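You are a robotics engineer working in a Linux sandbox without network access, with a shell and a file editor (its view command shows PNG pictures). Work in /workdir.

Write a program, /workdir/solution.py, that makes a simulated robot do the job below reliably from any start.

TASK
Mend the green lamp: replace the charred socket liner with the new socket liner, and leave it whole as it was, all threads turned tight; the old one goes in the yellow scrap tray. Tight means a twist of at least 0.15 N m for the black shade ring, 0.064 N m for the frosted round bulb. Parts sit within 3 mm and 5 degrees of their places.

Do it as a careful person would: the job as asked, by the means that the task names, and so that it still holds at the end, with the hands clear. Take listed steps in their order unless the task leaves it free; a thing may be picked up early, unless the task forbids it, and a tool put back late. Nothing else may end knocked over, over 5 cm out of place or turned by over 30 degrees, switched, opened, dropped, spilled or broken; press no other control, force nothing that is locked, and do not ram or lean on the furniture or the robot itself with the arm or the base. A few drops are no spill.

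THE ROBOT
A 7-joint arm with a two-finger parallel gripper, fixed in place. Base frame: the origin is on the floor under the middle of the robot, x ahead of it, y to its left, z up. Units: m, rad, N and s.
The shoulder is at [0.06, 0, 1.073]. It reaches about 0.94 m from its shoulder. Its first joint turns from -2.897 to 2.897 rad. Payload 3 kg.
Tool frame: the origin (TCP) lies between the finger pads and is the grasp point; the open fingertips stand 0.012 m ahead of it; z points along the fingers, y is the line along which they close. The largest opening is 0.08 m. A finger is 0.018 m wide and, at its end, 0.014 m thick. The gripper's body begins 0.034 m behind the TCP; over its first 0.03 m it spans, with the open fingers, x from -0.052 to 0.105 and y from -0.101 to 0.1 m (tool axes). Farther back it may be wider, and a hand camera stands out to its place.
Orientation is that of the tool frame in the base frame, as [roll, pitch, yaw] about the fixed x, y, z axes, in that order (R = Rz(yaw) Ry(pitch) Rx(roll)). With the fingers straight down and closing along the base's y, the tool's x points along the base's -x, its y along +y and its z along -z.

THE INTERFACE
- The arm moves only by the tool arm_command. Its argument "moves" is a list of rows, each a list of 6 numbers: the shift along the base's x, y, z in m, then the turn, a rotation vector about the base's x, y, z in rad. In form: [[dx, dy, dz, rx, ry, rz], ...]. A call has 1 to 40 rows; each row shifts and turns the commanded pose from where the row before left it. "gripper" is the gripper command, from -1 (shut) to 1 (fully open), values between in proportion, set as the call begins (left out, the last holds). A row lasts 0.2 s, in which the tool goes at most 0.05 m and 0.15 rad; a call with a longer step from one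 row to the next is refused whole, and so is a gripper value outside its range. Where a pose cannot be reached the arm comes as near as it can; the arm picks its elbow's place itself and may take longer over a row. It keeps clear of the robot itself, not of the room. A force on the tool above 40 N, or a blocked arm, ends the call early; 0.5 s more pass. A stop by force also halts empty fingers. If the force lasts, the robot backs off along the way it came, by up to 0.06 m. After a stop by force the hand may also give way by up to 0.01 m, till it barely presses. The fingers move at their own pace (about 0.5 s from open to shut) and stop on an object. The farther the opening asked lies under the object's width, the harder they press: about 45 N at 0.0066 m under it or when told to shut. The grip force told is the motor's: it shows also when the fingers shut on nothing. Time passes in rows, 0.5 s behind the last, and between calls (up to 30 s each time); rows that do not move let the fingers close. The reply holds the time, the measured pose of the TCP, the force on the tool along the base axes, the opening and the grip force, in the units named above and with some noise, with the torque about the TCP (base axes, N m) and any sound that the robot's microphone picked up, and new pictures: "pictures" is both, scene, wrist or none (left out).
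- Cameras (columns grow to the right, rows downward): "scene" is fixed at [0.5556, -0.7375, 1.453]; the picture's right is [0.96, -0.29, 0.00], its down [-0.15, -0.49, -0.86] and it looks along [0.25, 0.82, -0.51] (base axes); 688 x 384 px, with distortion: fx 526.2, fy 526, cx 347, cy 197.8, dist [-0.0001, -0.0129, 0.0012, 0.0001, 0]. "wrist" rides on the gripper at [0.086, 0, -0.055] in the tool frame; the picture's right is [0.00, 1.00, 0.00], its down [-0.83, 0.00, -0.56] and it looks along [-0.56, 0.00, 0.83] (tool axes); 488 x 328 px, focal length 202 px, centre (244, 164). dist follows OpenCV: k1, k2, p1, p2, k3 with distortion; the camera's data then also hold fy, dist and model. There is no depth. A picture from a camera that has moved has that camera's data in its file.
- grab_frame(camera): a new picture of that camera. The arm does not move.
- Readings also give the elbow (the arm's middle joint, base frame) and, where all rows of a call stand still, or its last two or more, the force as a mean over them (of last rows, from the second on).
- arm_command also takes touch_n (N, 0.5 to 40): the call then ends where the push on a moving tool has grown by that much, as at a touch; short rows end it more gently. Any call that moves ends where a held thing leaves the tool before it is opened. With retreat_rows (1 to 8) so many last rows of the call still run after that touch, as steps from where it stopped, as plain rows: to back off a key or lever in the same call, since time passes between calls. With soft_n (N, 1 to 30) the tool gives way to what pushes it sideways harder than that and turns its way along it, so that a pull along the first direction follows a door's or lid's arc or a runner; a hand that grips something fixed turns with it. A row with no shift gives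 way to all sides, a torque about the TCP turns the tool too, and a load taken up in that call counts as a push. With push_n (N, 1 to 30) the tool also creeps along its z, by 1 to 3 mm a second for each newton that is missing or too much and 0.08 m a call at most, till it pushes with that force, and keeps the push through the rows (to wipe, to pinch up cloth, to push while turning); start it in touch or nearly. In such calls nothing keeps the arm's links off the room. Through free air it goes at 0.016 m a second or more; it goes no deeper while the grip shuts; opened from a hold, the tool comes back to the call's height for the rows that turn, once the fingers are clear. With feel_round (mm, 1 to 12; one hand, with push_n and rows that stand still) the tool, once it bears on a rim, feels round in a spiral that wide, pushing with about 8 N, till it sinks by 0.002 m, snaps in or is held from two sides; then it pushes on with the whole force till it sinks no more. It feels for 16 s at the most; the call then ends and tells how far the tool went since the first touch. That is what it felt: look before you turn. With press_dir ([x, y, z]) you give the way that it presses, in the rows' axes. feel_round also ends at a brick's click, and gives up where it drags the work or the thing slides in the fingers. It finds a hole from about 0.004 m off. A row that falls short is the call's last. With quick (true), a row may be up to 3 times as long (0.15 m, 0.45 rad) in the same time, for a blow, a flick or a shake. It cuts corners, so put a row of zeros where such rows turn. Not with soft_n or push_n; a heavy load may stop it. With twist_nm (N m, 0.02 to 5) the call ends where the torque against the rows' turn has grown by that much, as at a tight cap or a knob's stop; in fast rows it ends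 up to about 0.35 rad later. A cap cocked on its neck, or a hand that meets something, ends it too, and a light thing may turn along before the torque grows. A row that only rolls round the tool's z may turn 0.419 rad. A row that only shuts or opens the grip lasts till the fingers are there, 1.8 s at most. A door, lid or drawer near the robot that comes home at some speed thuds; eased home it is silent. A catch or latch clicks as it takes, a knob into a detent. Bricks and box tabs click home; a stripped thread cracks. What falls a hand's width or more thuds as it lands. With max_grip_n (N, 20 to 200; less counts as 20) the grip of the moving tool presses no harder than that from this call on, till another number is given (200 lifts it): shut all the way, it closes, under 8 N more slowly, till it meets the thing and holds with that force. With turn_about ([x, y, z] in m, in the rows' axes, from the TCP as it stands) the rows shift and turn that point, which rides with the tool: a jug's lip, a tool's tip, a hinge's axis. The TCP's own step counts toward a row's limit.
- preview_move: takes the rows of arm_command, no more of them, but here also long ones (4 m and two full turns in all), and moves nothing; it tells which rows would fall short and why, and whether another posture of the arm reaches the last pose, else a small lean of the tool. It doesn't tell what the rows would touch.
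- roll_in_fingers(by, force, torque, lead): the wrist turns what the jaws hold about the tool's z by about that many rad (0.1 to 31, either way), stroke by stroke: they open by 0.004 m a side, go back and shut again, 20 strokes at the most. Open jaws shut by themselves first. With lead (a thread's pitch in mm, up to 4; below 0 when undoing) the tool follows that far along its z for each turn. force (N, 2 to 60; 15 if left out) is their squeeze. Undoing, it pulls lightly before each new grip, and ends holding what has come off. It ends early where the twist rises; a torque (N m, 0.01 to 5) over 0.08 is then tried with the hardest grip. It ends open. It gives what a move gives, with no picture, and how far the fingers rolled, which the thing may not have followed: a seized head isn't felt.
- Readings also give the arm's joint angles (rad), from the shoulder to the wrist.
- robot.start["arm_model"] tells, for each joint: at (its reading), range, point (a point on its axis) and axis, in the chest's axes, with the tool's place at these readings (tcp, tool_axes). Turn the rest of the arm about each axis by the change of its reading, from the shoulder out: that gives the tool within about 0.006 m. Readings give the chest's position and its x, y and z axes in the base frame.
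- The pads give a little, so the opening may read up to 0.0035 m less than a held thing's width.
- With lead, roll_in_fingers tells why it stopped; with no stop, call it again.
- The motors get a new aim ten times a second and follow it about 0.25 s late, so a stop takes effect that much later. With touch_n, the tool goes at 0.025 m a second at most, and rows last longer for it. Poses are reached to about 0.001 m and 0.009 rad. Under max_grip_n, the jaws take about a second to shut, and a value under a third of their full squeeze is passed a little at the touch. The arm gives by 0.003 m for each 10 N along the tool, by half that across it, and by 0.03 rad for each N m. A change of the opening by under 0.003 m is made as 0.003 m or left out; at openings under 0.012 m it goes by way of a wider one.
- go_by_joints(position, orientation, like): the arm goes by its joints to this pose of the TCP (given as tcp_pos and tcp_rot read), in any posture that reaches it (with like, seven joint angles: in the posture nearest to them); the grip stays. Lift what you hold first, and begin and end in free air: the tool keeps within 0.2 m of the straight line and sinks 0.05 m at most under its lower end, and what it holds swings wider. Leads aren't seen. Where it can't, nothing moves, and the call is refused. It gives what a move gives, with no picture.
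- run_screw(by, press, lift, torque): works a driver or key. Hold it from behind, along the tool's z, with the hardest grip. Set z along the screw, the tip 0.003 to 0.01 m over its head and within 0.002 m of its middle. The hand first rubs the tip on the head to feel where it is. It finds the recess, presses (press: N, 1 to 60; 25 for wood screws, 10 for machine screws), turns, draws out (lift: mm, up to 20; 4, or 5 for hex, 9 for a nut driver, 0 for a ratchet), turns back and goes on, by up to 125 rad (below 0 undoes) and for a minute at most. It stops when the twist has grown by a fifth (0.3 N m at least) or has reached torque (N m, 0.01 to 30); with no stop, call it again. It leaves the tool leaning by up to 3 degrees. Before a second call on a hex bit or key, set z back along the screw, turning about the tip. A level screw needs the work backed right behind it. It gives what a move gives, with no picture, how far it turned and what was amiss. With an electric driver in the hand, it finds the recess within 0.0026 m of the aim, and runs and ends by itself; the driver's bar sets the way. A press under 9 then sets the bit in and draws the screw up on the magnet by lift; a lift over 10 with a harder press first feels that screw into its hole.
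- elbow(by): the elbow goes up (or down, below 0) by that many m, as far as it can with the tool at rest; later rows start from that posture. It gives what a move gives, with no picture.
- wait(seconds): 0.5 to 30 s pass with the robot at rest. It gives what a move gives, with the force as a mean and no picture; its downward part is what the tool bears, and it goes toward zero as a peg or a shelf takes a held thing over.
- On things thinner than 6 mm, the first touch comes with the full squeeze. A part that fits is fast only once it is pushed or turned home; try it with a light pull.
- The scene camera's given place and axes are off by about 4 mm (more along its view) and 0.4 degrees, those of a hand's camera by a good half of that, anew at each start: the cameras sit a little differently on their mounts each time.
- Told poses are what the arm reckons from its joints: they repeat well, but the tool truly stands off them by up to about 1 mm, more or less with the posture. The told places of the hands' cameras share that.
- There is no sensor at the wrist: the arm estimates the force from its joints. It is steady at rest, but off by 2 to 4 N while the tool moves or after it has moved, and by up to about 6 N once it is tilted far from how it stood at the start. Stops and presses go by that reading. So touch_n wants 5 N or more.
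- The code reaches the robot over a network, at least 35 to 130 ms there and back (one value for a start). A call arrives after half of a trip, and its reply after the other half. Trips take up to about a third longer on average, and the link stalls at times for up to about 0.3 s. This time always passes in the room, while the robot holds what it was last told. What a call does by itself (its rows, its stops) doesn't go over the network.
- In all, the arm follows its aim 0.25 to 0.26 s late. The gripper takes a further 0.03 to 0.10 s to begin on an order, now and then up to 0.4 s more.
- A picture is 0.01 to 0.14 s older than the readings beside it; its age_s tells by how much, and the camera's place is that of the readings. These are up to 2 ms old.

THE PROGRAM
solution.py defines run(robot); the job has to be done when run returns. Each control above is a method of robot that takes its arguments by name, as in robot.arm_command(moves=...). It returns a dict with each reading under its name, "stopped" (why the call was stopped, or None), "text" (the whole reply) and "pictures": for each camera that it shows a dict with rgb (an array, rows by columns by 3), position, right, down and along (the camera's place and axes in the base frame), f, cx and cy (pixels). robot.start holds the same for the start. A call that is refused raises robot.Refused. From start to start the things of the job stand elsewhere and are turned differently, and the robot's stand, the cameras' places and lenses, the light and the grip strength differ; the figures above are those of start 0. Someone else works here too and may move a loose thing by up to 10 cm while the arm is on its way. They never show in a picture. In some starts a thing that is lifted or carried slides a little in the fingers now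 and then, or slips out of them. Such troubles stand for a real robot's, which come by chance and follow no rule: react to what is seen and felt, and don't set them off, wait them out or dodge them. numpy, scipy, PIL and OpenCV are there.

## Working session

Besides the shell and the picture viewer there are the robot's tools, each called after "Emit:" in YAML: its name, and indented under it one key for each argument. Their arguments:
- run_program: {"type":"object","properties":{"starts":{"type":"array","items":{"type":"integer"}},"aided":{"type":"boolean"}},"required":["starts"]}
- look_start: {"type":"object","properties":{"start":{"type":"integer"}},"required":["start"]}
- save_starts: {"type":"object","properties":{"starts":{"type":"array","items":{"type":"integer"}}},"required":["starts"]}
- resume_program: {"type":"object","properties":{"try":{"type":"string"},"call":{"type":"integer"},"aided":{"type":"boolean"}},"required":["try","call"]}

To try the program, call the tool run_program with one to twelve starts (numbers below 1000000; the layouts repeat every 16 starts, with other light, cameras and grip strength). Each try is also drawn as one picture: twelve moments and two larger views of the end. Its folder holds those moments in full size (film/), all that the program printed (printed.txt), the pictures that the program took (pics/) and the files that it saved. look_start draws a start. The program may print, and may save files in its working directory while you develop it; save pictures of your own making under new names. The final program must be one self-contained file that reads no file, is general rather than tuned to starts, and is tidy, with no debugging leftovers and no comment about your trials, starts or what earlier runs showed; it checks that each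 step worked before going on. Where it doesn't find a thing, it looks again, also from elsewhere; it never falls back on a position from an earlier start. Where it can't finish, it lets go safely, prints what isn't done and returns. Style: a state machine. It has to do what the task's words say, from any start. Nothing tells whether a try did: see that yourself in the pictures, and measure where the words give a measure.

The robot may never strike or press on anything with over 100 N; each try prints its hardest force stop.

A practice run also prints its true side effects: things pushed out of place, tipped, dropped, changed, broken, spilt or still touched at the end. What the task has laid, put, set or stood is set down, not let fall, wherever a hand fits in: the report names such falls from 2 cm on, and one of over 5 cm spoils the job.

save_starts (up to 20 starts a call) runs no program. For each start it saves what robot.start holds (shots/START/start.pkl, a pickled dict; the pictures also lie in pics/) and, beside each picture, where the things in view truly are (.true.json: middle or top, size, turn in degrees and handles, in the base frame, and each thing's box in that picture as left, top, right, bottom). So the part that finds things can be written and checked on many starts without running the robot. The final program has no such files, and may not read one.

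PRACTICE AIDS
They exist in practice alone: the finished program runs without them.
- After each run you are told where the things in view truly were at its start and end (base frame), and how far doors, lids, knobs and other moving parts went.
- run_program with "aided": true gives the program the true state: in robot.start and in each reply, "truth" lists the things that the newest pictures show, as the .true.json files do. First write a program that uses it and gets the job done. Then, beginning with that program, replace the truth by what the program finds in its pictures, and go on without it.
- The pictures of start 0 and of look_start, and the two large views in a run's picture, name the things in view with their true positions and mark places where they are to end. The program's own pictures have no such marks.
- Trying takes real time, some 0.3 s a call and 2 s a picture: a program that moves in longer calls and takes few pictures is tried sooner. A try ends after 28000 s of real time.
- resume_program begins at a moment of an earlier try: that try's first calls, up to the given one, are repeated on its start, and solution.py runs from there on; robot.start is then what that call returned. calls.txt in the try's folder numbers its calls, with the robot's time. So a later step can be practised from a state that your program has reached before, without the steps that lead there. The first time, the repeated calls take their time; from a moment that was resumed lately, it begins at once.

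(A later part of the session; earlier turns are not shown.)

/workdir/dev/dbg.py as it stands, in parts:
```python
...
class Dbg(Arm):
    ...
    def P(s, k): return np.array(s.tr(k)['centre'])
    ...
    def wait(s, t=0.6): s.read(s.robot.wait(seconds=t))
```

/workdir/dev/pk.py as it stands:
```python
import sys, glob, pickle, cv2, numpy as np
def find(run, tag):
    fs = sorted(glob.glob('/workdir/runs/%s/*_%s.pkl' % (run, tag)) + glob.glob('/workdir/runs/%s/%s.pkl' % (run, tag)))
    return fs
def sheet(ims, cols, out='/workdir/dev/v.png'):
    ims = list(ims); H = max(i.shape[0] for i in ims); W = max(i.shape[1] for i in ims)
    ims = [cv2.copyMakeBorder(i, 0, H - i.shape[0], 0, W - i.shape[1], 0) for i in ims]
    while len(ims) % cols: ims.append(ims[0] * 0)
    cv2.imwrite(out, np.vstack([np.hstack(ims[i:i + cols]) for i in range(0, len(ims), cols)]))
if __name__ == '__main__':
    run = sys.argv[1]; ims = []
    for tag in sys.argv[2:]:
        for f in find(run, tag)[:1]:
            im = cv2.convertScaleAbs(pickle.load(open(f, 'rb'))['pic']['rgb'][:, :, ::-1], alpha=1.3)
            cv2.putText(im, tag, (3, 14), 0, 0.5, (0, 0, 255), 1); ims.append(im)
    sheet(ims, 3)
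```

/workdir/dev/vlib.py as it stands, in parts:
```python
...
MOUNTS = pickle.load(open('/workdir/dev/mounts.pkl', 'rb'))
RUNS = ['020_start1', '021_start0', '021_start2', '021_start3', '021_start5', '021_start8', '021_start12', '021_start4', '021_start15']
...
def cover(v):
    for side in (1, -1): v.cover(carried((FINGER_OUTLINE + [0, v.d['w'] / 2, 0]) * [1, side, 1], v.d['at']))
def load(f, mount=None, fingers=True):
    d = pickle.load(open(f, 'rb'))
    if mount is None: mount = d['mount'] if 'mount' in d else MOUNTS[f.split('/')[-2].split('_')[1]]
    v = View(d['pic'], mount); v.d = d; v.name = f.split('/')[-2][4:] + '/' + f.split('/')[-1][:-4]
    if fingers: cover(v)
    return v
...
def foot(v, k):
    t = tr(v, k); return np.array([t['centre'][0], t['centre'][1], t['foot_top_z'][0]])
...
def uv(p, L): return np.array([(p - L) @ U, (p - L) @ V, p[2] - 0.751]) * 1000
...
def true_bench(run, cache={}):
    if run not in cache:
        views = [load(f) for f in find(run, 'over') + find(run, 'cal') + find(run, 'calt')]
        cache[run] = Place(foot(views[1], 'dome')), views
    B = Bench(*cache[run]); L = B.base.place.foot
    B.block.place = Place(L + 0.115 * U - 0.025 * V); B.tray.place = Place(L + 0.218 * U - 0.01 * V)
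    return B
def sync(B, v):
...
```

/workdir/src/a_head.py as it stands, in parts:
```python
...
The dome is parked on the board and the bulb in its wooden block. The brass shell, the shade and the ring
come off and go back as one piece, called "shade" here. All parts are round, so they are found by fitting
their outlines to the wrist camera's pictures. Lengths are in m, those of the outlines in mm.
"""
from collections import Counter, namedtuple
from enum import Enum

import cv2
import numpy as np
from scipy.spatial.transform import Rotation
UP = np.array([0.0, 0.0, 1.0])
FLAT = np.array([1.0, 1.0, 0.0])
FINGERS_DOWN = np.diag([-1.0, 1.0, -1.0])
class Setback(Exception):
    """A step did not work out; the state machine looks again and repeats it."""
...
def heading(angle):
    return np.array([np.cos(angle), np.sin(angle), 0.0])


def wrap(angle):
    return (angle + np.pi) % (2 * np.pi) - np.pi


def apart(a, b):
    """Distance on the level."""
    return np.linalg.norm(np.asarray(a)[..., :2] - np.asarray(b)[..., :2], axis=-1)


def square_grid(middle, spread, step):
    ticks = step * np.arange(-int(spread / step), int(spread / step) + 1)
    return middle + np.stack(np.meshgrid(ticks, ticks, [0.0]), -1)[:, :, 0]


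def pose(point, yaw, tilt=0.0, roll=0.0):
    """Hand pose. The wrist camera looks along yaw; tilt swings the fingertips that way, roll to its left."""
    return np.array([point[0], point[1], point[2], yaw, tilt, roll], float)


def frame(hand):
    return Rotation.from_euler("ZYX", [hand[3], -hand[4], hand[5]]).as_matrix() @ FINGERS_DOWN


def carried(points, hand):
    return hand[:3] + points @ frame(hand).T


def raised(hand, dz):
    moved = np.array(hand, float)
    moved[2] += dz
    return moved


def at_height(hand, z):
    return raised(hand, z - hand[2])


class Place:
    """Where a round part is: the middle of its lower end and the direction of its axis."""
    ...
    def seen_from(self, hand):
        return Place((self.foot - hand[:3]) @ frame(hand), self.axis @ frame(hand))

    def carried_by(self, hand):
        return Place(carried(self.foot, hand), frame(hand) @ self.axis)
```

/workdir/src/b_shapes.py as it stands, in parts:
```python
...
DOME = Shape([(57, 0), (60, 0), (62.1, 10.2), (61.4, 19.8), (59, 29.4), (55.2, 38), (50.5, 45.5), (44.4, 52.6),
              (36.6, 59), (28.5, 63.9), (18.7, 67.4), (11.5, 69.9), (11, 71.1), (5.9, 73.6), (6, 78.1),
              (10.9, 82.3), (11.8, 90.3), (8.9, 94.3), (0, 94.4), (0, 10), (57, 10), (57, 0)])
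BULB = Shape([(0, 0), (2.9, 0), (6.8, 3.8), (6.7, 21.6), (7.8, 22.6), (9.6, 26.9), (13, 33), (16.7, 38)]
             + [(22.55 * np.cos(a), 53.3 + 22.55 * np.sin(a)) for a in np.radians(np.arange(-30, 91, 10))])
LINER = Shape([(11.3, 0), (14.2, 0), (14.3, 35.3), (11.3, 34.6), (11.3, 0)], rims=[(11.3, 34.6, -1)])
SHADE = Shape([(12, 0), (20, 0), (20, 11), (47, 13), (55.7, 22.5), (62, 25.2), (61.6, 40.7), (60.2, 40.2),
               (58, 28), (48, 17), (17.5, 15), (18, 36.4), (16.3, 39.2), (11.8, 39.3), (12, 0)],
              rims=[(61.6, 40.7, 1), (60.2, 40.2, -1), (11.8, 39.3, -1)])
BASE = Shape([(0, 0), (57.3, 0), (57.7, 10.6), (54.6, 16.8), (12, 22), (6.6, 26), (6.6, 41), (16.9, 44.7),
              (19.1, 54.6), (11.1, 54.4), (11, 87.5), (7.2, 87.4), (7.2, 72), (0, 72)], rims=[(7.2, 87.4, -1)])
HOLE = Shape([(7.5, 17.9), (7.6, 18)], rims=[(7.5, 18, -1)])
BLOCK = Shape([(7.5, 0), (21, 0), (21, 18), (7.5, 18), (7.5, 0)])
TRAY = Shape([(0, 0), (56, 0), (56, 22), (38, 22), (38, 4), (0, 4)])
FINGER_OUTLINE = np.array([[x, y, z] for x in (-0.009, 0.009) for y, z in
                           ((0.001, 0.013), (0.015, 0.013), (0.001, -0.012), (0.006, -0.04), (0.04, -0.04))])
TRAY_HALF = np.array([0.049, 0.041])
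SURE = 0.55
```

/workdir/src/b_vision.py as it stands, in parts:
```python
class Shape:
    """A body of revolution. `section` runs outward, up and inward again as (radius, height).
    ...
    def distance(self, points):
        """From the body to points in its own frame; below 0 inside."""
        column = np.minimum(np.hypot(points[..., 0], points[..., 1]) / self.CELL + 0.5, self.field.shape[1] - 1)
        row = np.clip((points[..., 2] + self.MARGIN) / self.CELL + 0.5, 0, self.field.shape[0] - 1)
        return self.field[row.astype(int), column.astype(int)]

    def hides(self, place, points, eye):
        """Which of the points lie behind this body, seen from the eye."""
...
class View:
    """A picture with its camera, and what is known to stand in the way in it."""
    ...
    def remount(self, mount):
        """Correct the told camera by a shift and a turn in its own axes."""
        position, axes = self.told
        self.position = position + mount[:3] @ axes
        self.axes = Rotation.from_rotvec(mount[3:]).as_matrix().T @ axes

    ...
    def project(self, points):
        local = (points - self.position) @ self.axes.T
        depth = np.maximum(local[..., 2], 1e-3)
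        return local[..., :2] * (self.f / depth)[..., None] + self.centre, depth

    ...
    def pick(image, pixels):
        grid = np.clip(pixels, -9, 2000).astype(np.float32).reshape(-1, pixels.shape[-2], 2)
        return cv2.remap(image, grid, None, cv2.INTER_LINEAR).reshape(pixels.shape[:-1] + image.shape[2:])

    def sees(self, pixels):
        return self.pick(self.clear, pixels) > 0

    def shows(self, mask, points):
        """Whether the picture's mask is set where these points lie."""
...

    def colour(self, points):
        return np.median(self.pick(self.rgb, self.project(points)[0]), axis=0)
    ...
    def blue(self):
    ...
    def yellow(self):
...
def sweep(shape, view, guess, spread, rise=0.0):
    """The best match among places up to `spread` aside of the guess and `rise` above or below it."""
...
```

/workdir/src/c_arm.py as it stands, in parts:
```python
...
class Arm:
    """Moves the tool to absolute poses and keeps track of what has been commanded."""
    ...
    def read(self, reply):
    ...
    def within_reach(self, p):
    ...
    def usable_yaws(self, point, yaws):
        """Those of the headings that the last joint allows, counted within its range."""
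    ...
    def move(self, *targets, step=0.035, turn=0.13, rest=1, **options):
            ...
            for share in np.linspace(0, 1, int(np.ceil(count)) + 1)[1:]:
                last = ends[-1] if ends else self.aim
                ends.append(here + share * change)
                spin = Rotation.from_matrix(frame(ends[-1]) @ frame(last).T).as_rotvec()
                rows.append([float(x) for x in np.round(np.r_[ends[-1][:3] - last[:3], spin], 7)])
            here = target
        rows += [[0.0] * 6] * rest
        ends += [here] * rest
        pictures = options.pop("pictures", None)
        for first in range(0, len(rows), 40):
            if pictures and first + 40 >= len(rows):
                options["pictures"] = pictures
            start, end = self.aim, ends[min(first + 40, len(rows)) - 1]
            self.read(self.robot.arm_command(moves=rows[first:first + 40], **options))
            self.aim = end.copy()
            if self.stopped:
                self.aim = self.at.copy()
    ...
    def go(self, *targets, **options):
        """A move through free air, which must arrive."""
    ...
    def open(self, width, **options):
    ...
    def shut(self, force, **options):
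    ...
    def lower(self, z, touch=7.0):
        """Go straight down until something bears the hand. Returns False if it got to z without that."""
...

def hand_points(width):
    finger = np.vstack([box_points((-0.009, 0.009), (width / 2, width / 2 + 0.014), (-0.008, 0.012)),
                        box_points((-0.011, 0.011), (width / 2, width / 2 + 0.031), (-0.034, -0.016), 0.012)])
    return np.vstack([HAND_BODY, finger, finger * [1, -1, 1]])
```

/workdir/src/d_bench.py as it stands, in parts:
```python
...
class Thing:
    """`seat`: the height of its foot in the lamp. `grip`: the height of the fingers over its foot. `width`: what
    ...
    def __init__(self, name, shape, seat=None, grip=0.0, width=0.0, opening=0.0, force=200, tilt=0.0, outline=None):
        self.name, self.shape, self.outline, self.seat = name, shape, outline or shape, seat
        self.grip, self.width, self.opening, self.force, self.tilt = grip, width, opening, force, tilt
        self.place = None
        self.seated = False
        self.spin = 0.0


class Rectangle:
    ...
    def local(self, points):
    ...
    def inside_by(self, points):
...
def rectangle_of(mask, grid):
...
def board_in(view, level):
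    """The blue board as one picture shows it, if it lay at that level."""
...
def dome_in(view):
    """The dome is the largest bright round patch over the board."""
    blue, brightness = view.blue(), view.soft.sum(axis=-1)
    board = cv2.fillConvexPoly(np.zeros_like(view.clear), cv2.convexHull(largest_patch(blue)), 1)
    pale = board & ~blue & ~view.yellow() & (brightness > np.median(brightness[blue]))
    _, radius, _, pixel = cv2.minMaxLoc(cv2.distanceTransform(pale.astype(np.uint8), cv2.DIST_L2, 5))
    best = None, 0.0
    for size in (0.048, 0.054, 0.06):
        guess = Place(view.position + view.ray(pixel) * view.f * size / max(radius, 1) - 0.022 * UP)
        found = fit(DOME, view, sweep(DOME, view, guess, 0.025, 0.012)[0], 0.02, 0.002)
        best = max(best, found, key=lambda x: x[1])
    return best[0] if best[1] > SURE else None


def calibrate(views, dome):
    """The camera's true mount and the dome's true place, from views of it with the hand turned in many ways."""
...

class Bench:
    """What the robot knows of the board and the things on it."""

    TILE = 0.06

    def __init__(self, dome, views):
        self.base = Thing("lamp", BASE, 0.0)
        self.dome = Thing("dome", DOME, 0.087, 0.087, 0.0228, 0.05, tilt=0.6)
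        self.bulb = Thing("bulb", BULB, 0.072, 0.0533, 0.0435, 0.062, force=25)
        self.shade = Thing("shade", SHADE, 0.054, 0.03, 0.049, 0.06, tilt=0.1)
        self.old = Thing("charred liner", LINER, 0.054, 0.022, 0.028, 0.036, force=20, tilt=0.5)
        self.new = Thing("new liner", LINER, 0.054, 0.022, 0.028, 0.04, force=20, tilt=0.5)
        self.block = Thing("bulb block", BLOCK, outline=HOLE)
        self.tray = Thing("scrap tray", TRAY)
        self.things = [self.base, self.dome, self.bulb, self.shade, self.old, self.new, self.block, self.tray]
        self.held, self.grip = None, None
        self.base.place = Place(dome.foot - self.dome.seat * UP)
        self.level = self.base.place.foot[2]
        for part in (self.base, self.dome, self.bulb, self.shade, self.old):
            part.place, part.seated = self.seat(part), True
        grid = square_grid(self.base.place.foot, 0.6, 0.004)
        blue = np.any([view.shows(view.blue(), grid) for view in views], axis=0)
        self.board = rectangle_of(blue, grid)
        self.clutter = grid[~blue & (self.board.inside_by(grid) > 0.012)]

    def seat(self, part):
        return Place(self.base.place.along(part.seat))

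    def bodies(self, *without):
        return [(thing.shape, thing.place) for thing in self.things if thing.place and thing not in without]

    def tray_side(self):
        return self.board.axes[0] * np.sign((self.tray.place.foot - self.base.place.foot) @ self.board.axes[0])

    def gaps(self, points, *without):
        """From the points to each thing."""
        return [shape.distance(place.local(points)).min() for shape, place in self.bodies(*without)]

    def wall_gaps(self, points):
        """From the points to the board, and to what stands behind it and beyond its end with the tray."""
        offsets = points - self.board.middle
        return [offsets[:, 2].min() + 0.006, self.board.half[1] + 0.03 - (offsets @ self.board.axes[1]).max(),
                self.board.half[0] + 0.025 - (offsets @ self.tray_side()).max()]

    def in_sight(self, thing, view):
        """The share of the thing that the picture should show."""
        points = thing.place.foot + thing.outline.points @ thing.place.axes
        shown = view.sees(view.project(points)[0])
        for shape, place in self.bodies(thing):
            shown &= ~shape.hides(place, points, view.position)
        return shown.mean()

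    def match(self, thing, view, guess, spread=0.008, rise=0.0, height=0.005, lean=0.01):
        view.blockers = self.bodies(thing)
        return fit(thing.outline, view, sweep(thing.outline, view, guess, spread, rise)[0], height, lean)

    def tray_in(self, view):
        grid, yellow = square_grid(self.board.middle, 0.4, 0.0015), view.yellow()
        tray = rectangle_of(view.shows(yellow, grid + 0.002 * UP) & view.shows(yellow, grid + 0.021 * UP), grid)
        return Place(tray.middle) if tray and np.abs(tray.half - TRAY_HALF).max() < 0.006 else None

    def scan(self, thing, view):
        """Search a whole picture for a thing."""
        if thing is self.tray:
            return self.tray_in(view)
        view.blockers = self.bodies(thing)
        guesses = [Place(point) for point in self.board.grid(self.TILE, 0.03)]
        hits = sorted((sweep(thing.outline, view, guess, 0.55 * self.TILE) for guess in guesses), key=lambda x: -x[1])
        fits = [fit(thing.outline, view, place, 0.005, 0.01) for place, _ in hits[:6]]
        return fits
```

View /workdir/dev/v.png

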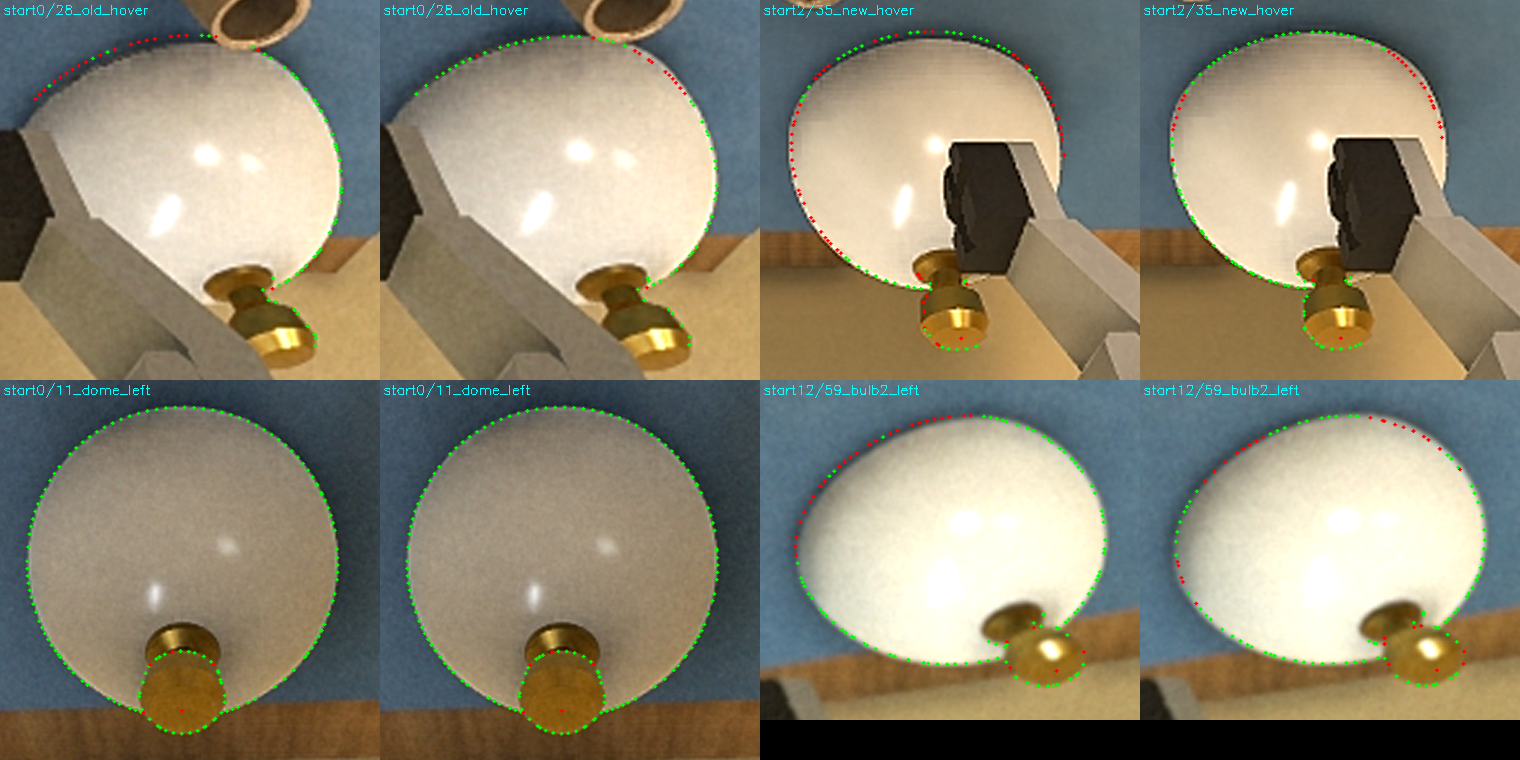

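```bash
cd /workdir/dev; cat > v12.py <<'EOF'
from vlib import *
cases=[]
for run in RUNS[:7]:
    for tag in ('old_hover','new_hover','bulb_hover','unit_hover','unit2_hover','bulb2_left','dome_up','dome_there'):
        for f in find(run,tag)[:1]:
            B=true_bench(run); v=load(f,fingers=not tag.startswith('dome')); sync(B,v)
            if B.in_sight(B.dome,v)>0.3: cases.append((B,v))
top=[(61.4, 19.8), (59, 29.4), (55.2, 38), (50.5, 45.5), (44.4, 52.6),(36.6, 59), (28.5, 63.9), (18.7, 67.4), (11.5, 69.9), (11, 71.1), (5.9, 73.6), (6, 78.1),(10.9, 82.3), (11.8, 90.3), (8.9, 94.3), (0, 94.4)]
for r,z,z2 in ((60,0,10.2),(56,8,8),(53,8,8),(50,8,8),(45,8,8),(50,10,10),(50,6,6),(53,10,10)):
    S=Shape([(0,0),(r,0),(r,z+0.01),(62.1,z2)]+top); out=[]
    for B,v in cases:
        B.dome.outline=S; p,s=B.match(B.dome,v,B.dome.place,0.003); out.append([s,np.linalg.norm(p.foot-B.dome.place.foot)*1000])
    out=np.array(out); print(r,z,z2,len(out),'support',np.percentile(out[:,0],[0,10,50]),'err',np.percentile(out[:,1],[50,90,100]))
EOF
python v12.py
```

```text
60 0 10.2 42 support [0.49 0.69 0.74] err [ 2.52 11.45 13.22]
56 8 8 42 support [0.71 0.72 0.83] err [0.82 1.64 3.69]
53 8 8 42 support [0.72 0.74 0.92] err [1.05 2.35 4.18]
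50 8 8 42 support [0.72 0.74 0.93] err [1.05 2.28 4.02]
45 8 8 42 support [0.72 0.74 0.93] err [1.05 2.28 4.02]
50 10 10 42 support [0.7  0.72 0.91] err [3.12 6.29 8.67]
50 6 6 42 support [0.57 0.74 0.92] err [1.79 2.71 3.43]
53 10 10 42 support [0.7  0.72 0.84] err [2.77 4.67 6.67]
```

```bash
cd /workdir; python - <<'EOF'
p='src/b_shapes.py'; s=open(p).read()
a=s.index('DOME = '); b=s.index('BULB = ')
s=s[:a]+'''DOME = Shape([(0, 0), (54, 0), (54, 7.5), (62, 7.5), (62.1, 10.2), (61.4, 19.8), (59, 29.4), (55.2, 38), (50.5, 45.5),
              (44.4, 52.6), (36.6, 59), (28.5, 63.9), (18.7, 67.4), (11.5, 69.9), (11, 71.1), (5.9, 73.6), (6, 78.1),
              (10.9, 82.3), (11.8, 90.3), (8.9, 94.3), (0, 94.4)])
'''+s[b:]
open(p,'w').write(s)
EOF
cd dev; cat > v13.py <<'EOF'
from vlib import *
for run in RUNS:
    views=[load(f,np.zeros(6)) for f in find(run,'over')+find(run,'cal')+find(run,'calt')]
    L=foot(views[1],'dome'); d=dome_in(views[0]); m,d2=calibrate(views[1:],d)
    print(run,'first',(d.foot-L)*1000,'cal',(d2.foot-L)*1000,'mount err',(m-MOUNTS[run.split('_')[1]])*1000)
rows=[]
for run in RUNS:
    for tag in ('over','cal','core','unit_hover','old_left','bulb2_left'):
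        for f in find(run,tag)[:2]:
            B=true_bench(run); v=load(f); sync(B,v); blue=v.blue(); yel=v.yellow(); ref=np.median(v.soft[blue],axis=0)
            for th in (B.new,B.old,B.block):
                if th.seated or not th.place: continue
                if th is B.block and B.bulb.place and not B.bulb.seated: continue
                true=th.place; seen=[]
                for p,s in B.scan(th,v):
                    if s<0.45 or any(apart(p.foot,q)<0.01 for q in seen): continue
                    seen.append(p.foot); pts=p.foot+th.outline.points@p.axes
                    rows.append((th.name,apart(p.foot,true.foot)<0.008,s,v.shows(blue,pts).mean(),v.shows(yel,pts).mean(),v.colour(pts)[0]/ref[2],np.percentile(v.pick(v.rgb,v.project(pts)[0])[:,0],80)/ref[2],v.name,uv(p.foot,B.base.place.foot).round()))
for k in ('new liner','charred liner','bulb block'):
    r=[x for x in rows if x[0]==k and x[1]]
    print(k,'true',len(r)); print(np.percentile(np.array([x[2:7] for x in r],float),[0,10,50,90,100],axis=0))
    for x in sorted([x for x in rows if x[0]==k and not x[1]],key=lambda x:-x[2])[:8]: print('    false',np.array(x[2:7],float),x[7],x[8])
EOF
time python v13.py
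```

```text
020_start1 first [-2.45  1.35 -1.96] cal [ 0.12  0.32 -1.34] mount err [ 0.13 -0.86  1.12 -0.23 -0.79 -1.59]
021_start0 first [ 2.21 -0.55  1.28] cal [ 0.89 -0.19 -0.76] mount err [-0.09 -0.6   0.48 -1.45  0.68 -0.21]
021_start2 first [0.88 0.47 0.25] cal [ 1.18 -0.67  0.37] mount err [-0.93  0.41 -0.3   1.38  5.14 -1.97]
021_start3 first [-0.29 -0.75  0.97] cal [ 0.05  0.02 -0.22] mount err [-0.18  0.12  0.31  1.36  0.39  4.06]
021_start5 first [ 5.15  1.4  -6.36] cal [-0.05 -0.34 -1.21] mount err [-0.37  0.07  1.16  4.25  2.08 -1.65]
021_start8 first [-0.27 -2.75  1.36] cal [ 1.08 -0.33 -0.25] mount err [-0.1  -0.59  0.2  -2.42  0.74 -1.49]
021_start12 first [-0.82  3.36 -0.21] cal [0.54 0.44 0.56] mount err [-0.06  0.69 -0.21  1.7   0.3   0.82]
021_start4 first [-2.69  1.11  2.26] cal [-0.12  0.23  0.42] mount err [-0.19 -0.47 -0.45 -4.5   1.45 -1.31]
021_start15 first [ 1.34 -0.29 -0.8 ] cal [ 0.83 -0.06 -0.62] mount err [ 0.55 -0.44  0.27 -0.54 -3.08 -1.47]
new liner true 31
[[0.6  0.   0.   0.41 0.74]
 [0.76 0.   0.   0.68 0.95]
 [0.91 0.   0.   0.87 1.09]
 [0.95 0.   0.01 1.03 1.31]
 [0.97 0.   0.05 1.11 1.39]]
    false [0.99 0.   0.   1.21 1.36] start0/22_unit_hover [ 43. 128.  -0.]
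    false [0.97 0.   0.03 0.21 0.34] start2/33_old_left [219.  -9.   4.]
    false [0.95 0.   0.04 0.21 0.35] start5/33_old_left [218.  -9.   4.]
    false [0.93 0.   0.05 0.21 0.37] start1/32_old_left [219. -21.   4.]
    false [0.9  0.   0.09 0.22 0.38] start0/33_old_left [218.  -7.   4.]
    false [0.86 0.   0.   0.43 0.51] start1/02_cal [369. 147.   1.]
    false [0.83 0.   0.   1.03 1.11] start12/34_core [-3. 47.  0.]
    false [0.78 0.03 0.   0.3  0.34] start12/34_core [-71. 173.  -0.]
charred liner true 10
[[0.65 0.   0.03 0.16 0.29]
 [0.8  0.   0.04 0.2  0.33]
 [0.92 0.   0.08 0.28 0.43]
 [0.96 0.   0.14 0.4  0.55]
 [0.97 0.   0.16 0.4  0.56]]
    false [0.95 0.   0.   0.98 1.18] start5/34_core [-200.  -28.   -1.]
    false [0.95 0.   0.   1.11 1.3 ] start1/32_old_left [-138.   73.    1.]
    false [0.94 0.   0.   0.96 1.17] start2/34_core [-120.   23.    1.]
    false [0.94 0.   0.   1.04 1.22] start1/33_core [-141.   74.    0.]
    false [0.83 0.   0.   1.03 1.11] start12/34_core [-3. 47.  0.]
    false [0.78 0.03 0.   0.3  0.34] start12/34_core [-71. 173.  -0.]
    false [0.77 0.02 0.   0.41 0.47] start5/34_core [ 69. 188.   1.]
    false [0.66 0.02 0.   0.4  0.45] start2/34_core [ 69. 194.   0.]
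bulb block true 23
[[0.53 0.   0.   0.73 0.79]
 [0.61 0.   0.   0.79 0.82]
 [0.99 0.   0.   0.92 0.99]
 [1.   0.   0.   1.02 1.15]
 [1.   0.   0.   1.09 1.35]]
    false [0.81 0.   1.   1.58 1.77] start1/59_bulb2_left [181. -47.   0.]
    false [0.76 0.   0.48 0.61 1.12] start15/01_over [168. -50.  -0.]
    false [0.74 0.   0.   1.19 1.38] start3/01_over [356.  42.   0.]
    false [0.67 0.   0.   0.59 1.32] start2/59_bulb2_left [102.  87.  -1.]
    false [0.58 0.   0.48 0.95 1.64] start8/01_over [169. -50.   1.]
    false [0.57 0.   0.   1.13 1.2 ] start12/01_over [330. -22.   0.]
    false [0.57 1.   0.   0.65 0.72] start3/01_over [177.  79.   2.]
    false [0.54 0.1  0.48 0.87 1.34] start1/01_over [167. -50.  -0.]
real	1m43.412s
user	1m43.445s
sys	0m2.091s
```

```bash
cd /workdir; python - <<'EOF'
p='src/d_bench.py'; s=open(p).read()
s=s.replace('''        self.seated = False
        self.spin = 0.0
''','''        self.seated, self.lost = False, True
        self.spin = 0.0
''')
s=s[:s.index('class Bench:')]+'''class Bench:
    """What the robot knows of the board and the things on it."""

    TILE = 0.06

    def __init__(self, dome, views):
        self.base = Thing("lamp", BASE, 0.0)
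        self.dome = Thing("dome", DOME, 0.087, 0.087, 0.0228, 0.05, tilt=0.6)
        self.bulb = Thing("bulb", BULB, 0.072, 0.0533, 0.0435, 0.062, force=25)
        self.shade = Thing("shade", SHADE, 0.054, 0.03, 0.049, 0.06, tilt=0.1)
        self.old = Thing("charred liner", LINER, 0.054, 0.022, 0.028, 0.036, force=20, tilt=0.6)
        self.new = Thing("new liner", LINER, 0.054, 0.022, 0.028, 0.04, force=20, tilt=0.6)
        self.tray = Thing("scrap tray", TRAY)
        self.block = Thing("bulb block", BLOCK, outline=HOLE)
        self.things = [self.base, self.dome, self.bulb, self.shade, self.old, self.tray, self.block, self.new]
        self.held, self.grip = None, None
        self.base.place = Place(dome.foot - self.dome.seat * UP)
        self.level = self.base.place.foot[2]
        for part in (self.base, self.dome, self.bulb, self.shade, self.old):
            part.place, part.seated, part.lost = self.seat(part), True, False
        grid = square_grid(self.base.place.foot, 0.6, 0.004)
        blue = np.any([view.shows(view.blue(), grid) for view in views], axis=0)
        self.board = rectangle_of(blue, grid)
        self.clutter = grid[~blue & (self.board.inside_by(grid) > 0.012)]

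    def seat(self, part, over=0.0):
        return Place(self.base.place.along(part.seat + over))

    def marker(self):
        """The part by which the lamp is best seen."""
        return next(part for part in (self.dome, self.shade, self.base) if part.seated)

    def scrapped(self):
        return apart(self.old.place.foot, self.tray.place.foot) < 0.035 and self.old.place.foot[2] < self.level + 0.024

    def bodies(self, *without):
        return [(thing.shape, thing.place) for thing in self.things if not thing.lost and thing not in without]

    def tray_side(self):
        return self.board.axes[0] * np.sign((self.tray.place.foot - self.base.place.foot) @ self.board.axes[0])

    def gaps(self, points, *without):
        """From the points to each thing."""
        return [shape.distance(place.local(points)).min() for shape, place in self.bodies(*without)]

    def wall_gaps(self, points):
        """From the points to the board, and to what stands behind it and beyond its end with the tray."""
        offsets = points - self.board.middle
        return [offsets[:, 2].min() + 0.006, self.board.half[1] + 0.03 - (offsets @ self.board.axes[1]).max(),
                self.board.half[0] + 0.025 - (offsets @ self.tray_side()).max()]

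    def pick_up(self, part, grip, hand):
        self.held, self.grip = part, grip
        part.seated = False
        part.spin -= hand[3]

    def release(self, hand):
        part, self.held = self.held, None
        part.place = Place(self.grip.carried_by(hand).foot)
        part.spin += hand[3]

    def settle(self, thing, place):
        """Note a thing's new place; a part of the lamp takes the whole lamp along."""
        thing.lost = False
        if not thing.seated:
            thing.place = place
            return
        shift = (place.foot - self.base.place.foot) * FLAT
        for part in self.things:
            if part.seated:
                part.place = Place(part.place.foot + shift)

    def in_sight(self, thing, place, view):
        """Those points of a thing at this place that nothing else hides, and their share."""
        points = place.foot + thing.outline.points @ place.axes
        shown = view.sees(view.project(points)[0])
        for shape, where in self.bodies(thing):
            shown &= ~shape.hides(where, points, view.position)
        return points[shown], shown.mean()

    def match(self, thing, view, guess, spread, rise=0.0, height=0.005):
        view.blockers = self.bodies(thing)
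        return fit(thing.outline, view, sweep(thing.outline, view, guess, spread, rise)[0], height, 0.01)

    def measure_grip(self, view, hand):
        """How the held part sits in the fingers: it may have slid down, or swung about the pads."""
        part, expected = self.held, self.grip.carried_by(hand)
        view.blockers, tries = [], []
        for angle in 0.06 * np.arange(-4, 5):
            swing = Rotation.from_rotvec(angle * frame(hand)[:, 1])
            guess = Place(hand[:3] + swing.apply(expected.foot - hand[:3]), swing.apply(expected.axis))
            place, score = sweep(part.shape, view, guess, 0.002, 0.02)
            tries.append((score - 0.5 * abs(angle), place))
        place, support = fit(part.shape, view, max(tries, key=lambda x: x[0])[1], 0.01, 0.01)
        if support > LIKELY:
            self.grip = place.seen_from(hand)
        part.place = self.grip.carried_by(hand)

    def follow(self, thing, view, exactly=False):
        """Correct a thing's place by a picture. False if it should show there and does not."""
        points, share = self.in_sight(thing, thing.place, view)
        if thing is self.tray:
            place = self.tray_in(view)
            if place is None:
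                return share < 0.45 or view.shows(view.yellow(), points).mean() > 0.5
        elif share < 0.45:
            return True
        else:
            place, support = self.match(thing, view, thing.place, 0.012, height=0.002 if thing.seated else 0.005)
            if support < LIKELY:
                return False
        if exactly or apart(place.foot, thing.place.foot) > 0.006:
            self.settle(thing, place)
        return True

    def height_in_lamp(self, part, view):
        """How far a part on the lamp's axis stands over its seat, or None if it does not show there."""
        place, support = self.match(part, view, self.seat(part, 0.004), 0.0, 0.012)
        if support < LIKELY or apart(place.foot, self.base.place.foot) > 0.004:
            return None
        over = place.foot[2] - self.level - part.seat
        part.place, part.lost = self.seat(part, over), False
        return over

    def tray_in(self, view):
        grid, yellow = square_grid(self.board.middle, 0.4, 0.0015), view.yellow()
        tray = rectangle_of(view.shows(yellow, grid + 0.002 * UP) & view.shows(yellow, grid + 0.021 * UP), grid)
        return Place(tray.middle) if tray and np.abs(tray.half - TRAY_HALF).max() < 0.004 else None

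    def looks_like(self, thing, place, view):
        """The charred liner is dark, all else is light, and only the board is blue and the tray yellow."""
        points, share = self.in_sight(thing, place, view)
        blue = view.blue()
        if share < 0.45 or not blue.any() or view.shows(blue | view.yellow(), points).mean() > 0.3:
            return False
        red = np.percentile(view.pick(view.rgb, view.project(points)[0])[:, 0], 80)
        return (red < 0.65 * np.median(view.soft[blue, 2])) == (thing is self.old)

    def scan(self, thing, view):
        """The best place for a thing in a whole picture, with its support."""
        if thing is self.tray:
            place = self.tray_in(view)
            return place, float(place is not None)
        view.blockers = self.bodies(*(part for part in self.things if part.seated and thing.seated))
        lift = thing.seat * UP if thing.seated else 0
        guesses = [Place(point + lift) for point in self.board.grid(self.TILE, 0.02)]
        hits = sorted((sweep(thing.outline, view, guess, 0.55 * self.TILE) for guess in guesses), key=lambda x: -x[1])
        fits = [fit(thing.outline, view, place, 0.005, 0.01) for place, _ in hits[:8]]
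        fits = [(place, support) for place, support in fits if support > SURE and self.looks_like(thing, place, view)]
        return max(fits, key=lambda x: x[1], default=(None, 0.0))

    def find(self, thing, views):
        """Look for a lost thing in these pictures: back on the lamp, or anywhere on the board."""
        if thing.seat and not thing.seated and any(self.height_in_lamp(thing, view) is not None for view in views):
            thing.seated = True
            return True
        place, support = max((self.scan(thing, view) for view in views), key=lambda x: x[1])
        if place:
            self.settle(thing, place)
        return bool(place)
'''
s=s.replace("return best[0] if best[1] > SURE else None","return best[0] if best[1] > SURE else None")
open(p,'w').write(s)
p='src/b_shapes.py'; s=open(p).read()
s=s.replace("SURE = 0.55\n","LIKELY, SURE = 0.42, 0.65\n")
open(p,'w').write(s)
EOF
cat > src/e_plan.py <<'EOF'


# ---------------------------------------------------------------- where the hand goes

HOVER = 0.055


class Planner:
    """Chooses places and hand poses that are within reach and leave room to the things round about."""

    YAWS = np.linspace(-np.pi, np.pi, 48, endpoint=False)

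    def __init__(self, arm, bench):
        self.arm, self.bench = arm, bench

    def option(self, part, pivot, point, yaw, tilt, roll, lean):
        """The cost and the pose that bring `pivot` (tool frame) to the point, leant outward if the reach needs it."""
        off = self.arm.bearing(point) - yaw
        for angle in np.arange(0, lean + 0.01, 0.02):
            hand = pose(point, yaw, tilt + angle * np.cos(off), roll + angle * np.sin(off))
            hand[:3] -= frame(hand) @ pivot
            slack = min(self.arm.slack(hand), self.arm.slack(raised(hand, HOVER)))
            if slack > 0.001:
                points = carried(hand_points(part.opening), hand)
                points = np.vstack([points + dz * UP for dz in (0, 0.02, 0.04)])
                gaps = np.array(self.bench.gaps(points, part) + self.bench.wall_gaps(points))
                if gaps.min() < 0:
                    break
                crowding = (np.maximum(0.015 - gaps, 0) ** 2).sum() / 0.005 ** 2
                turning = abs(off) + abs(yaw - self.arm.aim[3])
                return crowding + 3 * angle + 20 * max(0.01 - slack, 0) + 0.05 * turning, hand
        return np.inf, None

    def releases(self, part, grip, target, lean):
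        """Ways to stand the gripped part upright on the target."""
        x, y, z = FINGERS_DOWN @ grip.axis
        tilt, roll = (angle * (abs(angle) > 0.025) for angle in (np.arctan2(x, np.hypot(y, z)), np.arctan2(y, z)))
        yaws = self.arm.usable_yaws(target.foot, self.YAWS) if abs(roll) < 0.5 else []
        options = [self.option(part, grip.foot, target.foot, yaw, tilt, roll, lean) for yaw in yaws]
        return [(cost, hand) for cost, hand in options if hand is not None]

    def release(self, part, target, lean):
        options = self.releases(part, self.bench.grip, target, lean)
        if not options:
            raise Setback(f"there is no way to set the {part.name} down")
        return min(options, key=lambda x: x[0] + 0.5 * abs(wrap(part.spin + x[1][3])))[1]

    def grip(self, part, target, lean, most_tilt):
        """The pose to grip a part in, such that it can be set on the target afterwards."""
        point, best = part.place.along(part.grip), (np.inf, None)
        yaws = self.arm.usable_yaws(point, self.YAWS)
        for tilt in sorted(np.arange(-most_tilt, most_tilt + 0.01, 0.1), key=abs):
            awkward = abs(tilt) + 0.3 * (tilt < -0.01)
            if awkward >= best[0]:
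                continue
            options = [self.option(part, np.zeros(3), point, yaw, tilt, 0.0, 0.04) for yaw in yaws]
            grip = Place(part.place.foot).seen_from(pose(point, 0.0, tilt))
            releases = self.releases(part, grip, target, lean)
            for cost, hand in options:
                for more, end in releases if hand is not None else ():
                    total = awkward + cost + more + 0.5 * abs(wrap(part.spin + end[3] - hand[3]))
                    best = min(best, (total, hand), key=lambda x: x[0])
        if best[1] is None:
            raise Setback(f"there is no way to grip the {part.name}")
        return best[1]

    def spots(self, part, footing):
        """Bare places for a part on the side of the lamp away from the tray, with their costs."""
        bench, board, radius = self.bench, self.bench.board, part.shape.radius
        spots = board.grid(0.01)
        spots = spots[((spots - bench.base.place.foot) @ bench.tray_side() < -radius)
                      & (board.inside_by(spots) > footing) & (board.local(spots)[:, 1] < board.half[1] - 0.085)]
        tilt = np.arccos(-bench.grip.axis[2].clip(-1, 1)) if bench.held is part else 0.8 * part.tilt
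        upright, tilted = (np.array([self.arm.slack(pose(spot + part.grip * UP, self.arm.bearing(spot), angle))
                                     for spot in spots]) for angle in (0.0, tilt))
        to_lamp = apart(spots, bench.base.place.foot) - radius - SHADE.radius
        to_liner = apart(spots, bench.new.place.foot) - radius - LINER.radius
        costs = pinch(to_lamp, 0.025) + pinch(to_liner, 0.045) + 2 * to_lamp + 10 * np.maximum(0.01 - upright, 0)
        usable = (tilted > 0.005) & (apart(spots[:, None], bench.clutter).min(axis=1, initial=1) > radius + 0.004)
        return spots[usable], costs[usable]

    def parking(self, part):
        """Where to park the dome or the shade; the dome's place leaves room for the shade."""
        dome, shade = self.bench.dome, self.bench.shade
        domes, dome_costs = self.spots(dome, 0.06) if part is dome else (dome.place.foot[None], np.zeros(1))
        shades, shade_costs = self.spots(shade, 0.028)
        between = apart(domes[:, None], shades) - DOME.radius - SHADE.radius
        costs = dome_costs[:, None] + shade_costs + pinch(between, 0.025)
        if not np.isfinite(costs).any():
            raise Setback(f"there is no room to park the {part.name}")
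        for_dome, for_shade = np.unravel_index(np.argmin(costs), costs.shape)
        return Place(domes[for_dome] if part is dome else shades[for_shade])

    def way(self, target, opening):
        """Up, across and down to the target, no higher than the things in between ask."""
        start, bench = self.arm.aim, self.bench
        load = hand_points(opening)
        if bench.held:
            load = np.vstack([load, bench.grip.foot + bench.held.shape.points @ bench.grip.axes])
        count = int(apart(start, target) / 0.01 + abs(start[3] - target[3]) / 0.15) + 2
        for z in max(start[2], target[2]) + np.arange(0, 0.2, 0.01):
            across = np.linspace(at_height(start, z), at_height(target, z), count)
            if all(min(bench.gaps(carried(load, hand), bench.held)) > 0.018 for hand in across):
                break
        corners = [hand for hand, end in ((across[0], start), (across[-1], target)) if hand[2] > end[2] + 0.002]
        return [self.arm.within_reach(hand) for hand in corners] + [target]


def pinch(gap, wanted):
    """The cost of a gap that is narrower than wanted."""
    return np.where(gap > 0.008, (np.maximum(wanted - gap, 0) / 0.01) ** 2, np.inf)
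EOF
cat > src/f_job.py <<'EOF'


# ---------------------------------------------------------------- the job

class State(Enum):
    SURVEY = "find the lamp and the things round it"
    DOME_OFF = "take the dome off"
    BULB_OUT = "unscrew the bulb"
    SHADE_OFF = "pull the shell off, with shade and ring"
    OLD_LINER_OUT = "put the charred liner in the scrap tray"
    NEW_LINER_IN = "fit the new liner"
    SHADE_ON = "put the shell back, with shade and ring"
    RING_TIGHT = "press the shell home and tighten the ring"
    BULB_IN = "screw the bulb in tight"
    DOME_ON = "put the dome back"
    CHECK = "check the lamp and the tray"


class Job:
    """The states' actions, and the motions that they share."""

    THREAD_PITCH = 2.8
    RING_TORQUE, BULB_TORQUE = 0.3, 0.11

    def __init__(self, robot):
        self.robot, self.arm = robot, Arm(robot)
        self.start = self.arm.at.copy()
        self.mount = np.zeros(6)
        self.bench = self.planner = self.taken_from = None

    # ---- looking

    def look(self):
        arm, bench = self.arm, self.bench
        view = View(self.robot.grab_frame(camera="wrist")["pictures"]["wrist"], self.mount)
        if bench and bench.held:
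            if arm.width < bench.held.width / 2:
                raise Setback(f"the {bench.held.name} has slipped out of the fingers")
            bench.measure_grip(view, arm.at)
        for side in (1, -1):
            view.cover(carried((FINGER_OUTLINE + [0, arm.width / 2, 0]) * [1, side, 1], arm.at))
        return view

    def lookout(self, board, along=0.0, back=0.19, turn=0.0):
        point = board.middle + along * board.axes[0] - back * board.axes[1] + 0.29 * UP
        return self.arm.within_reach(pose(point, board.yaw + turn))

    def search(self, thing, view):
        """Find a thing that is not where it was: in this picture, or else from all round the board."""
        bench = self.bench
        thing.lost = True
        stands = [self.lookout(bench.board, along, back, turn) for back, turn in ((0.14, 0.0), (0.04, 1.5), (0.04, -1.5))
                  for along in (-0.18, 0.0, 0.18)]
        while not bench.find(thing, [view]):
            if not stands:
                raise Setback(f"the {thing.name} is nowhere to be seen")
            stands.sort(key=lambda hand: apart(hand, self.arm.at) + 0.1 * abs(hand[3] - self.arm.at[3]))
            self.travel(stands.pop(0))
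            view = self.look()

    def review(self, main):
        """Measure one thing anew, and make sure that the loose parts in sight have stayed where they were."""
        bench, view = self.bench, self.look()
        main = bench.marker() if main and main.seated else main
        loose = [part for part in (bench.dome, bench.bulb, bench.shade, bench.new)
                 if not part.seated and part not in (main, bench.held)]
        gone = [thing for thing in [main] + loose if thing and not bench.follow(thing, view, thing is main)]
        for thing in gone:
            self.search(thing, view)
        return view

    def find_lost(self):
        for thing in self.bench.things if self.bench else ():
            if thing.lost:
                self.search(thing, self.look())

    # ---- handling

    def travel(self, target, opening=None):
        options = {} if opening is None else {"gripper": opening / 0.04 - 1}
        self.arm.go(*self.planner.way(target, max(opening or 0, self.arm.width)), step=0.028, **options)

    def hover(self, plan, thing, opening=None):
        """Go over the planned pose, look at the thing there and plan again, until plan and picture agree."""
        hand = plan()
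        for _ in range(4):
            self.travel(raised(hand, HOVER), opening)
            view = self.review(thing)
            if thing is self.bench.bulb and thing.seated:
                self.bench.height_in_lamp(thing, view)
            hand = plan()
            change = np.abs(raised(hand, HOVER) - self.arm.aim)
            if change[:3].max() < 0.006 and change[3:].max() < 0.15:
                self.arm.go(raised(hand, HOVER))
                return hand
        raise Setback("things keep moving")

    def reach_for(self, part, target, lean, most_tilt):
        """Bring the open fingers round a part; in the shade they feel for its floor."""
        arm = self.arm
        hand = self.hover(lambda: self.planner.grip(part, target(), lean, most_tilt), part, part.opening)
        if part is self.bench.shade:
            if not arm.lower(hand[2] - 0.007) or abs(arm.at[2] - hand[2]) > 0.005:
                raise Setback("the floor of the shade is not where it should be")
            arm.go(at_height(hand, arm.at[2] + 0.001))
        elif arm.lower(hand[2]):
            raise Setback(f"the fingers met something on their way to the {part.name}")
        return hand

    def take(self, part, target, lean=0.0):
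        """Grip a part in a way that suits its target, free it from the lamp and lift it."""
        arm, bench = self.arm, self.bench
        if bench.held is part:
            return
        hand = self.reach_for(part, target, lean, part.tilt)
        if part is bench.bulb and part.seated:
            if "come off" not in arm.roll(by=-22, force=part.force, lead=-self.THREAD_PITCH):
                raise Setback("the bulb has not come off its thread")
        else:
            arm.shut(part.force)
        if abs(arm.width - part.width) > 0.004:
            raise Setback(f"the fingers have not closed on the {part.name}")
        if part is bench.shade and part.seated:
            self.rock_loose()
        bench.pick_up(part, part.place.seen_from(hand), arm.at)
        self.taken_from = arm.at.copy()
        arm.go(raised(arm.aim, HOVER), step=0.015)
        self.review(None)

    def gives(self, pull):
        """Whether the gripped part follows a light pull; the arm's own give keeps the force small."""
        home = self.arm.at.copy()
        self.arm.move(at_height(self.arm.aim, home[2] + pull))
        return self.arm.at[2] - home[2] > 0.5 * pull

    def rock_loose(self):
        """The shell's push fit may hold more than the lamp weighs, so it is rocked under a light pull."""
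        pulled = raised(self.arm.aim, 0.0013)
        for angle in (0.02, 0.03, 0.04, 0.05, 0.06):
            rock = pose(np.zeros(3), 0.0, 0.0, angle)
            self.arm.move(pulled, pulled + rock, pulled - rock, pulled, turn=0.03)
            if self.gives(0.003):
                return
        self.arm.move(raised(pulled, -0.0013))
        raise Setback("the shell does not come loose")

    def set_down(self, part, target, onto, lean=0.0):
        """Lower the held part until its target bears it."""
        hand = self.hover(lambda: self.planner.release(part, target(), lean), onto)
        rest = hand[2] + part.shape.radius * np.sin(self.bench.grip.carried_by(hand).lean)
        if not self.arm.lower(rest - 0.007) or abs(self.arm.at[2] - rest) > 0.004:
            raise Setback(f"the {part.name} does not come to rest where it should")
        self.bench.release(self.arm.at)

    def withdraw(self, part):
        self.arm.open(part.opening)
        self.arm.go(raised(self.arm.aim, HOVER), step=0.02)

    def carry(self, part, target, onto=None, lean=0.0):
        """Move a part to its target, let go and see where it stands."""
        self.take(part, target, lean)
        self.set_down(part, target, onto, lean)
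        self.withdraw(part)
        return self.review(part)

    def put_on_lamp(self, part, offset, height):
        """Fit a part, unless it is in place; it must sit within that offset from the axis and height over its seat."""
        bench = self.bench

        def in_place():
            miss = part.place.foot - bench.seat(part).foot
            return bench.held is not part and apart(miss, UP) < offset and abs(miss[2]) < height

        if not in_place():
            self.carry(part, lambda: bench.seat(part), bench.base)
        if not in_place():
            raise Setback(f"the {part.name} does not sit right on the lamp")
        part.seated = True
        part.place = bench.seat(part)

    def twist(self, part, torque, turn):
        """Turn a part the tightening way until it holds against that torque."""
        self.arm.shut(part.force)
        why = self.arm.move(pose(self.arm.aim, self.arm.aim[3] - 0.5), turn=turn, twist_nm=torque, rest=0)
        self.withdraw(part)
        if "torque grew" not in why:
            raise Setback("the thread is not tight yet")

    # ---- states

    def survey(self):
        """Find the dome, calibrate the wrist camera on it, then find the rest."""
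        arm = self.arm
        self.bench = None
        overview, dome = self.find_dome()
        over, bearing = dome.along(DOME.height + 0.045), arm.bearing(dome.foot)
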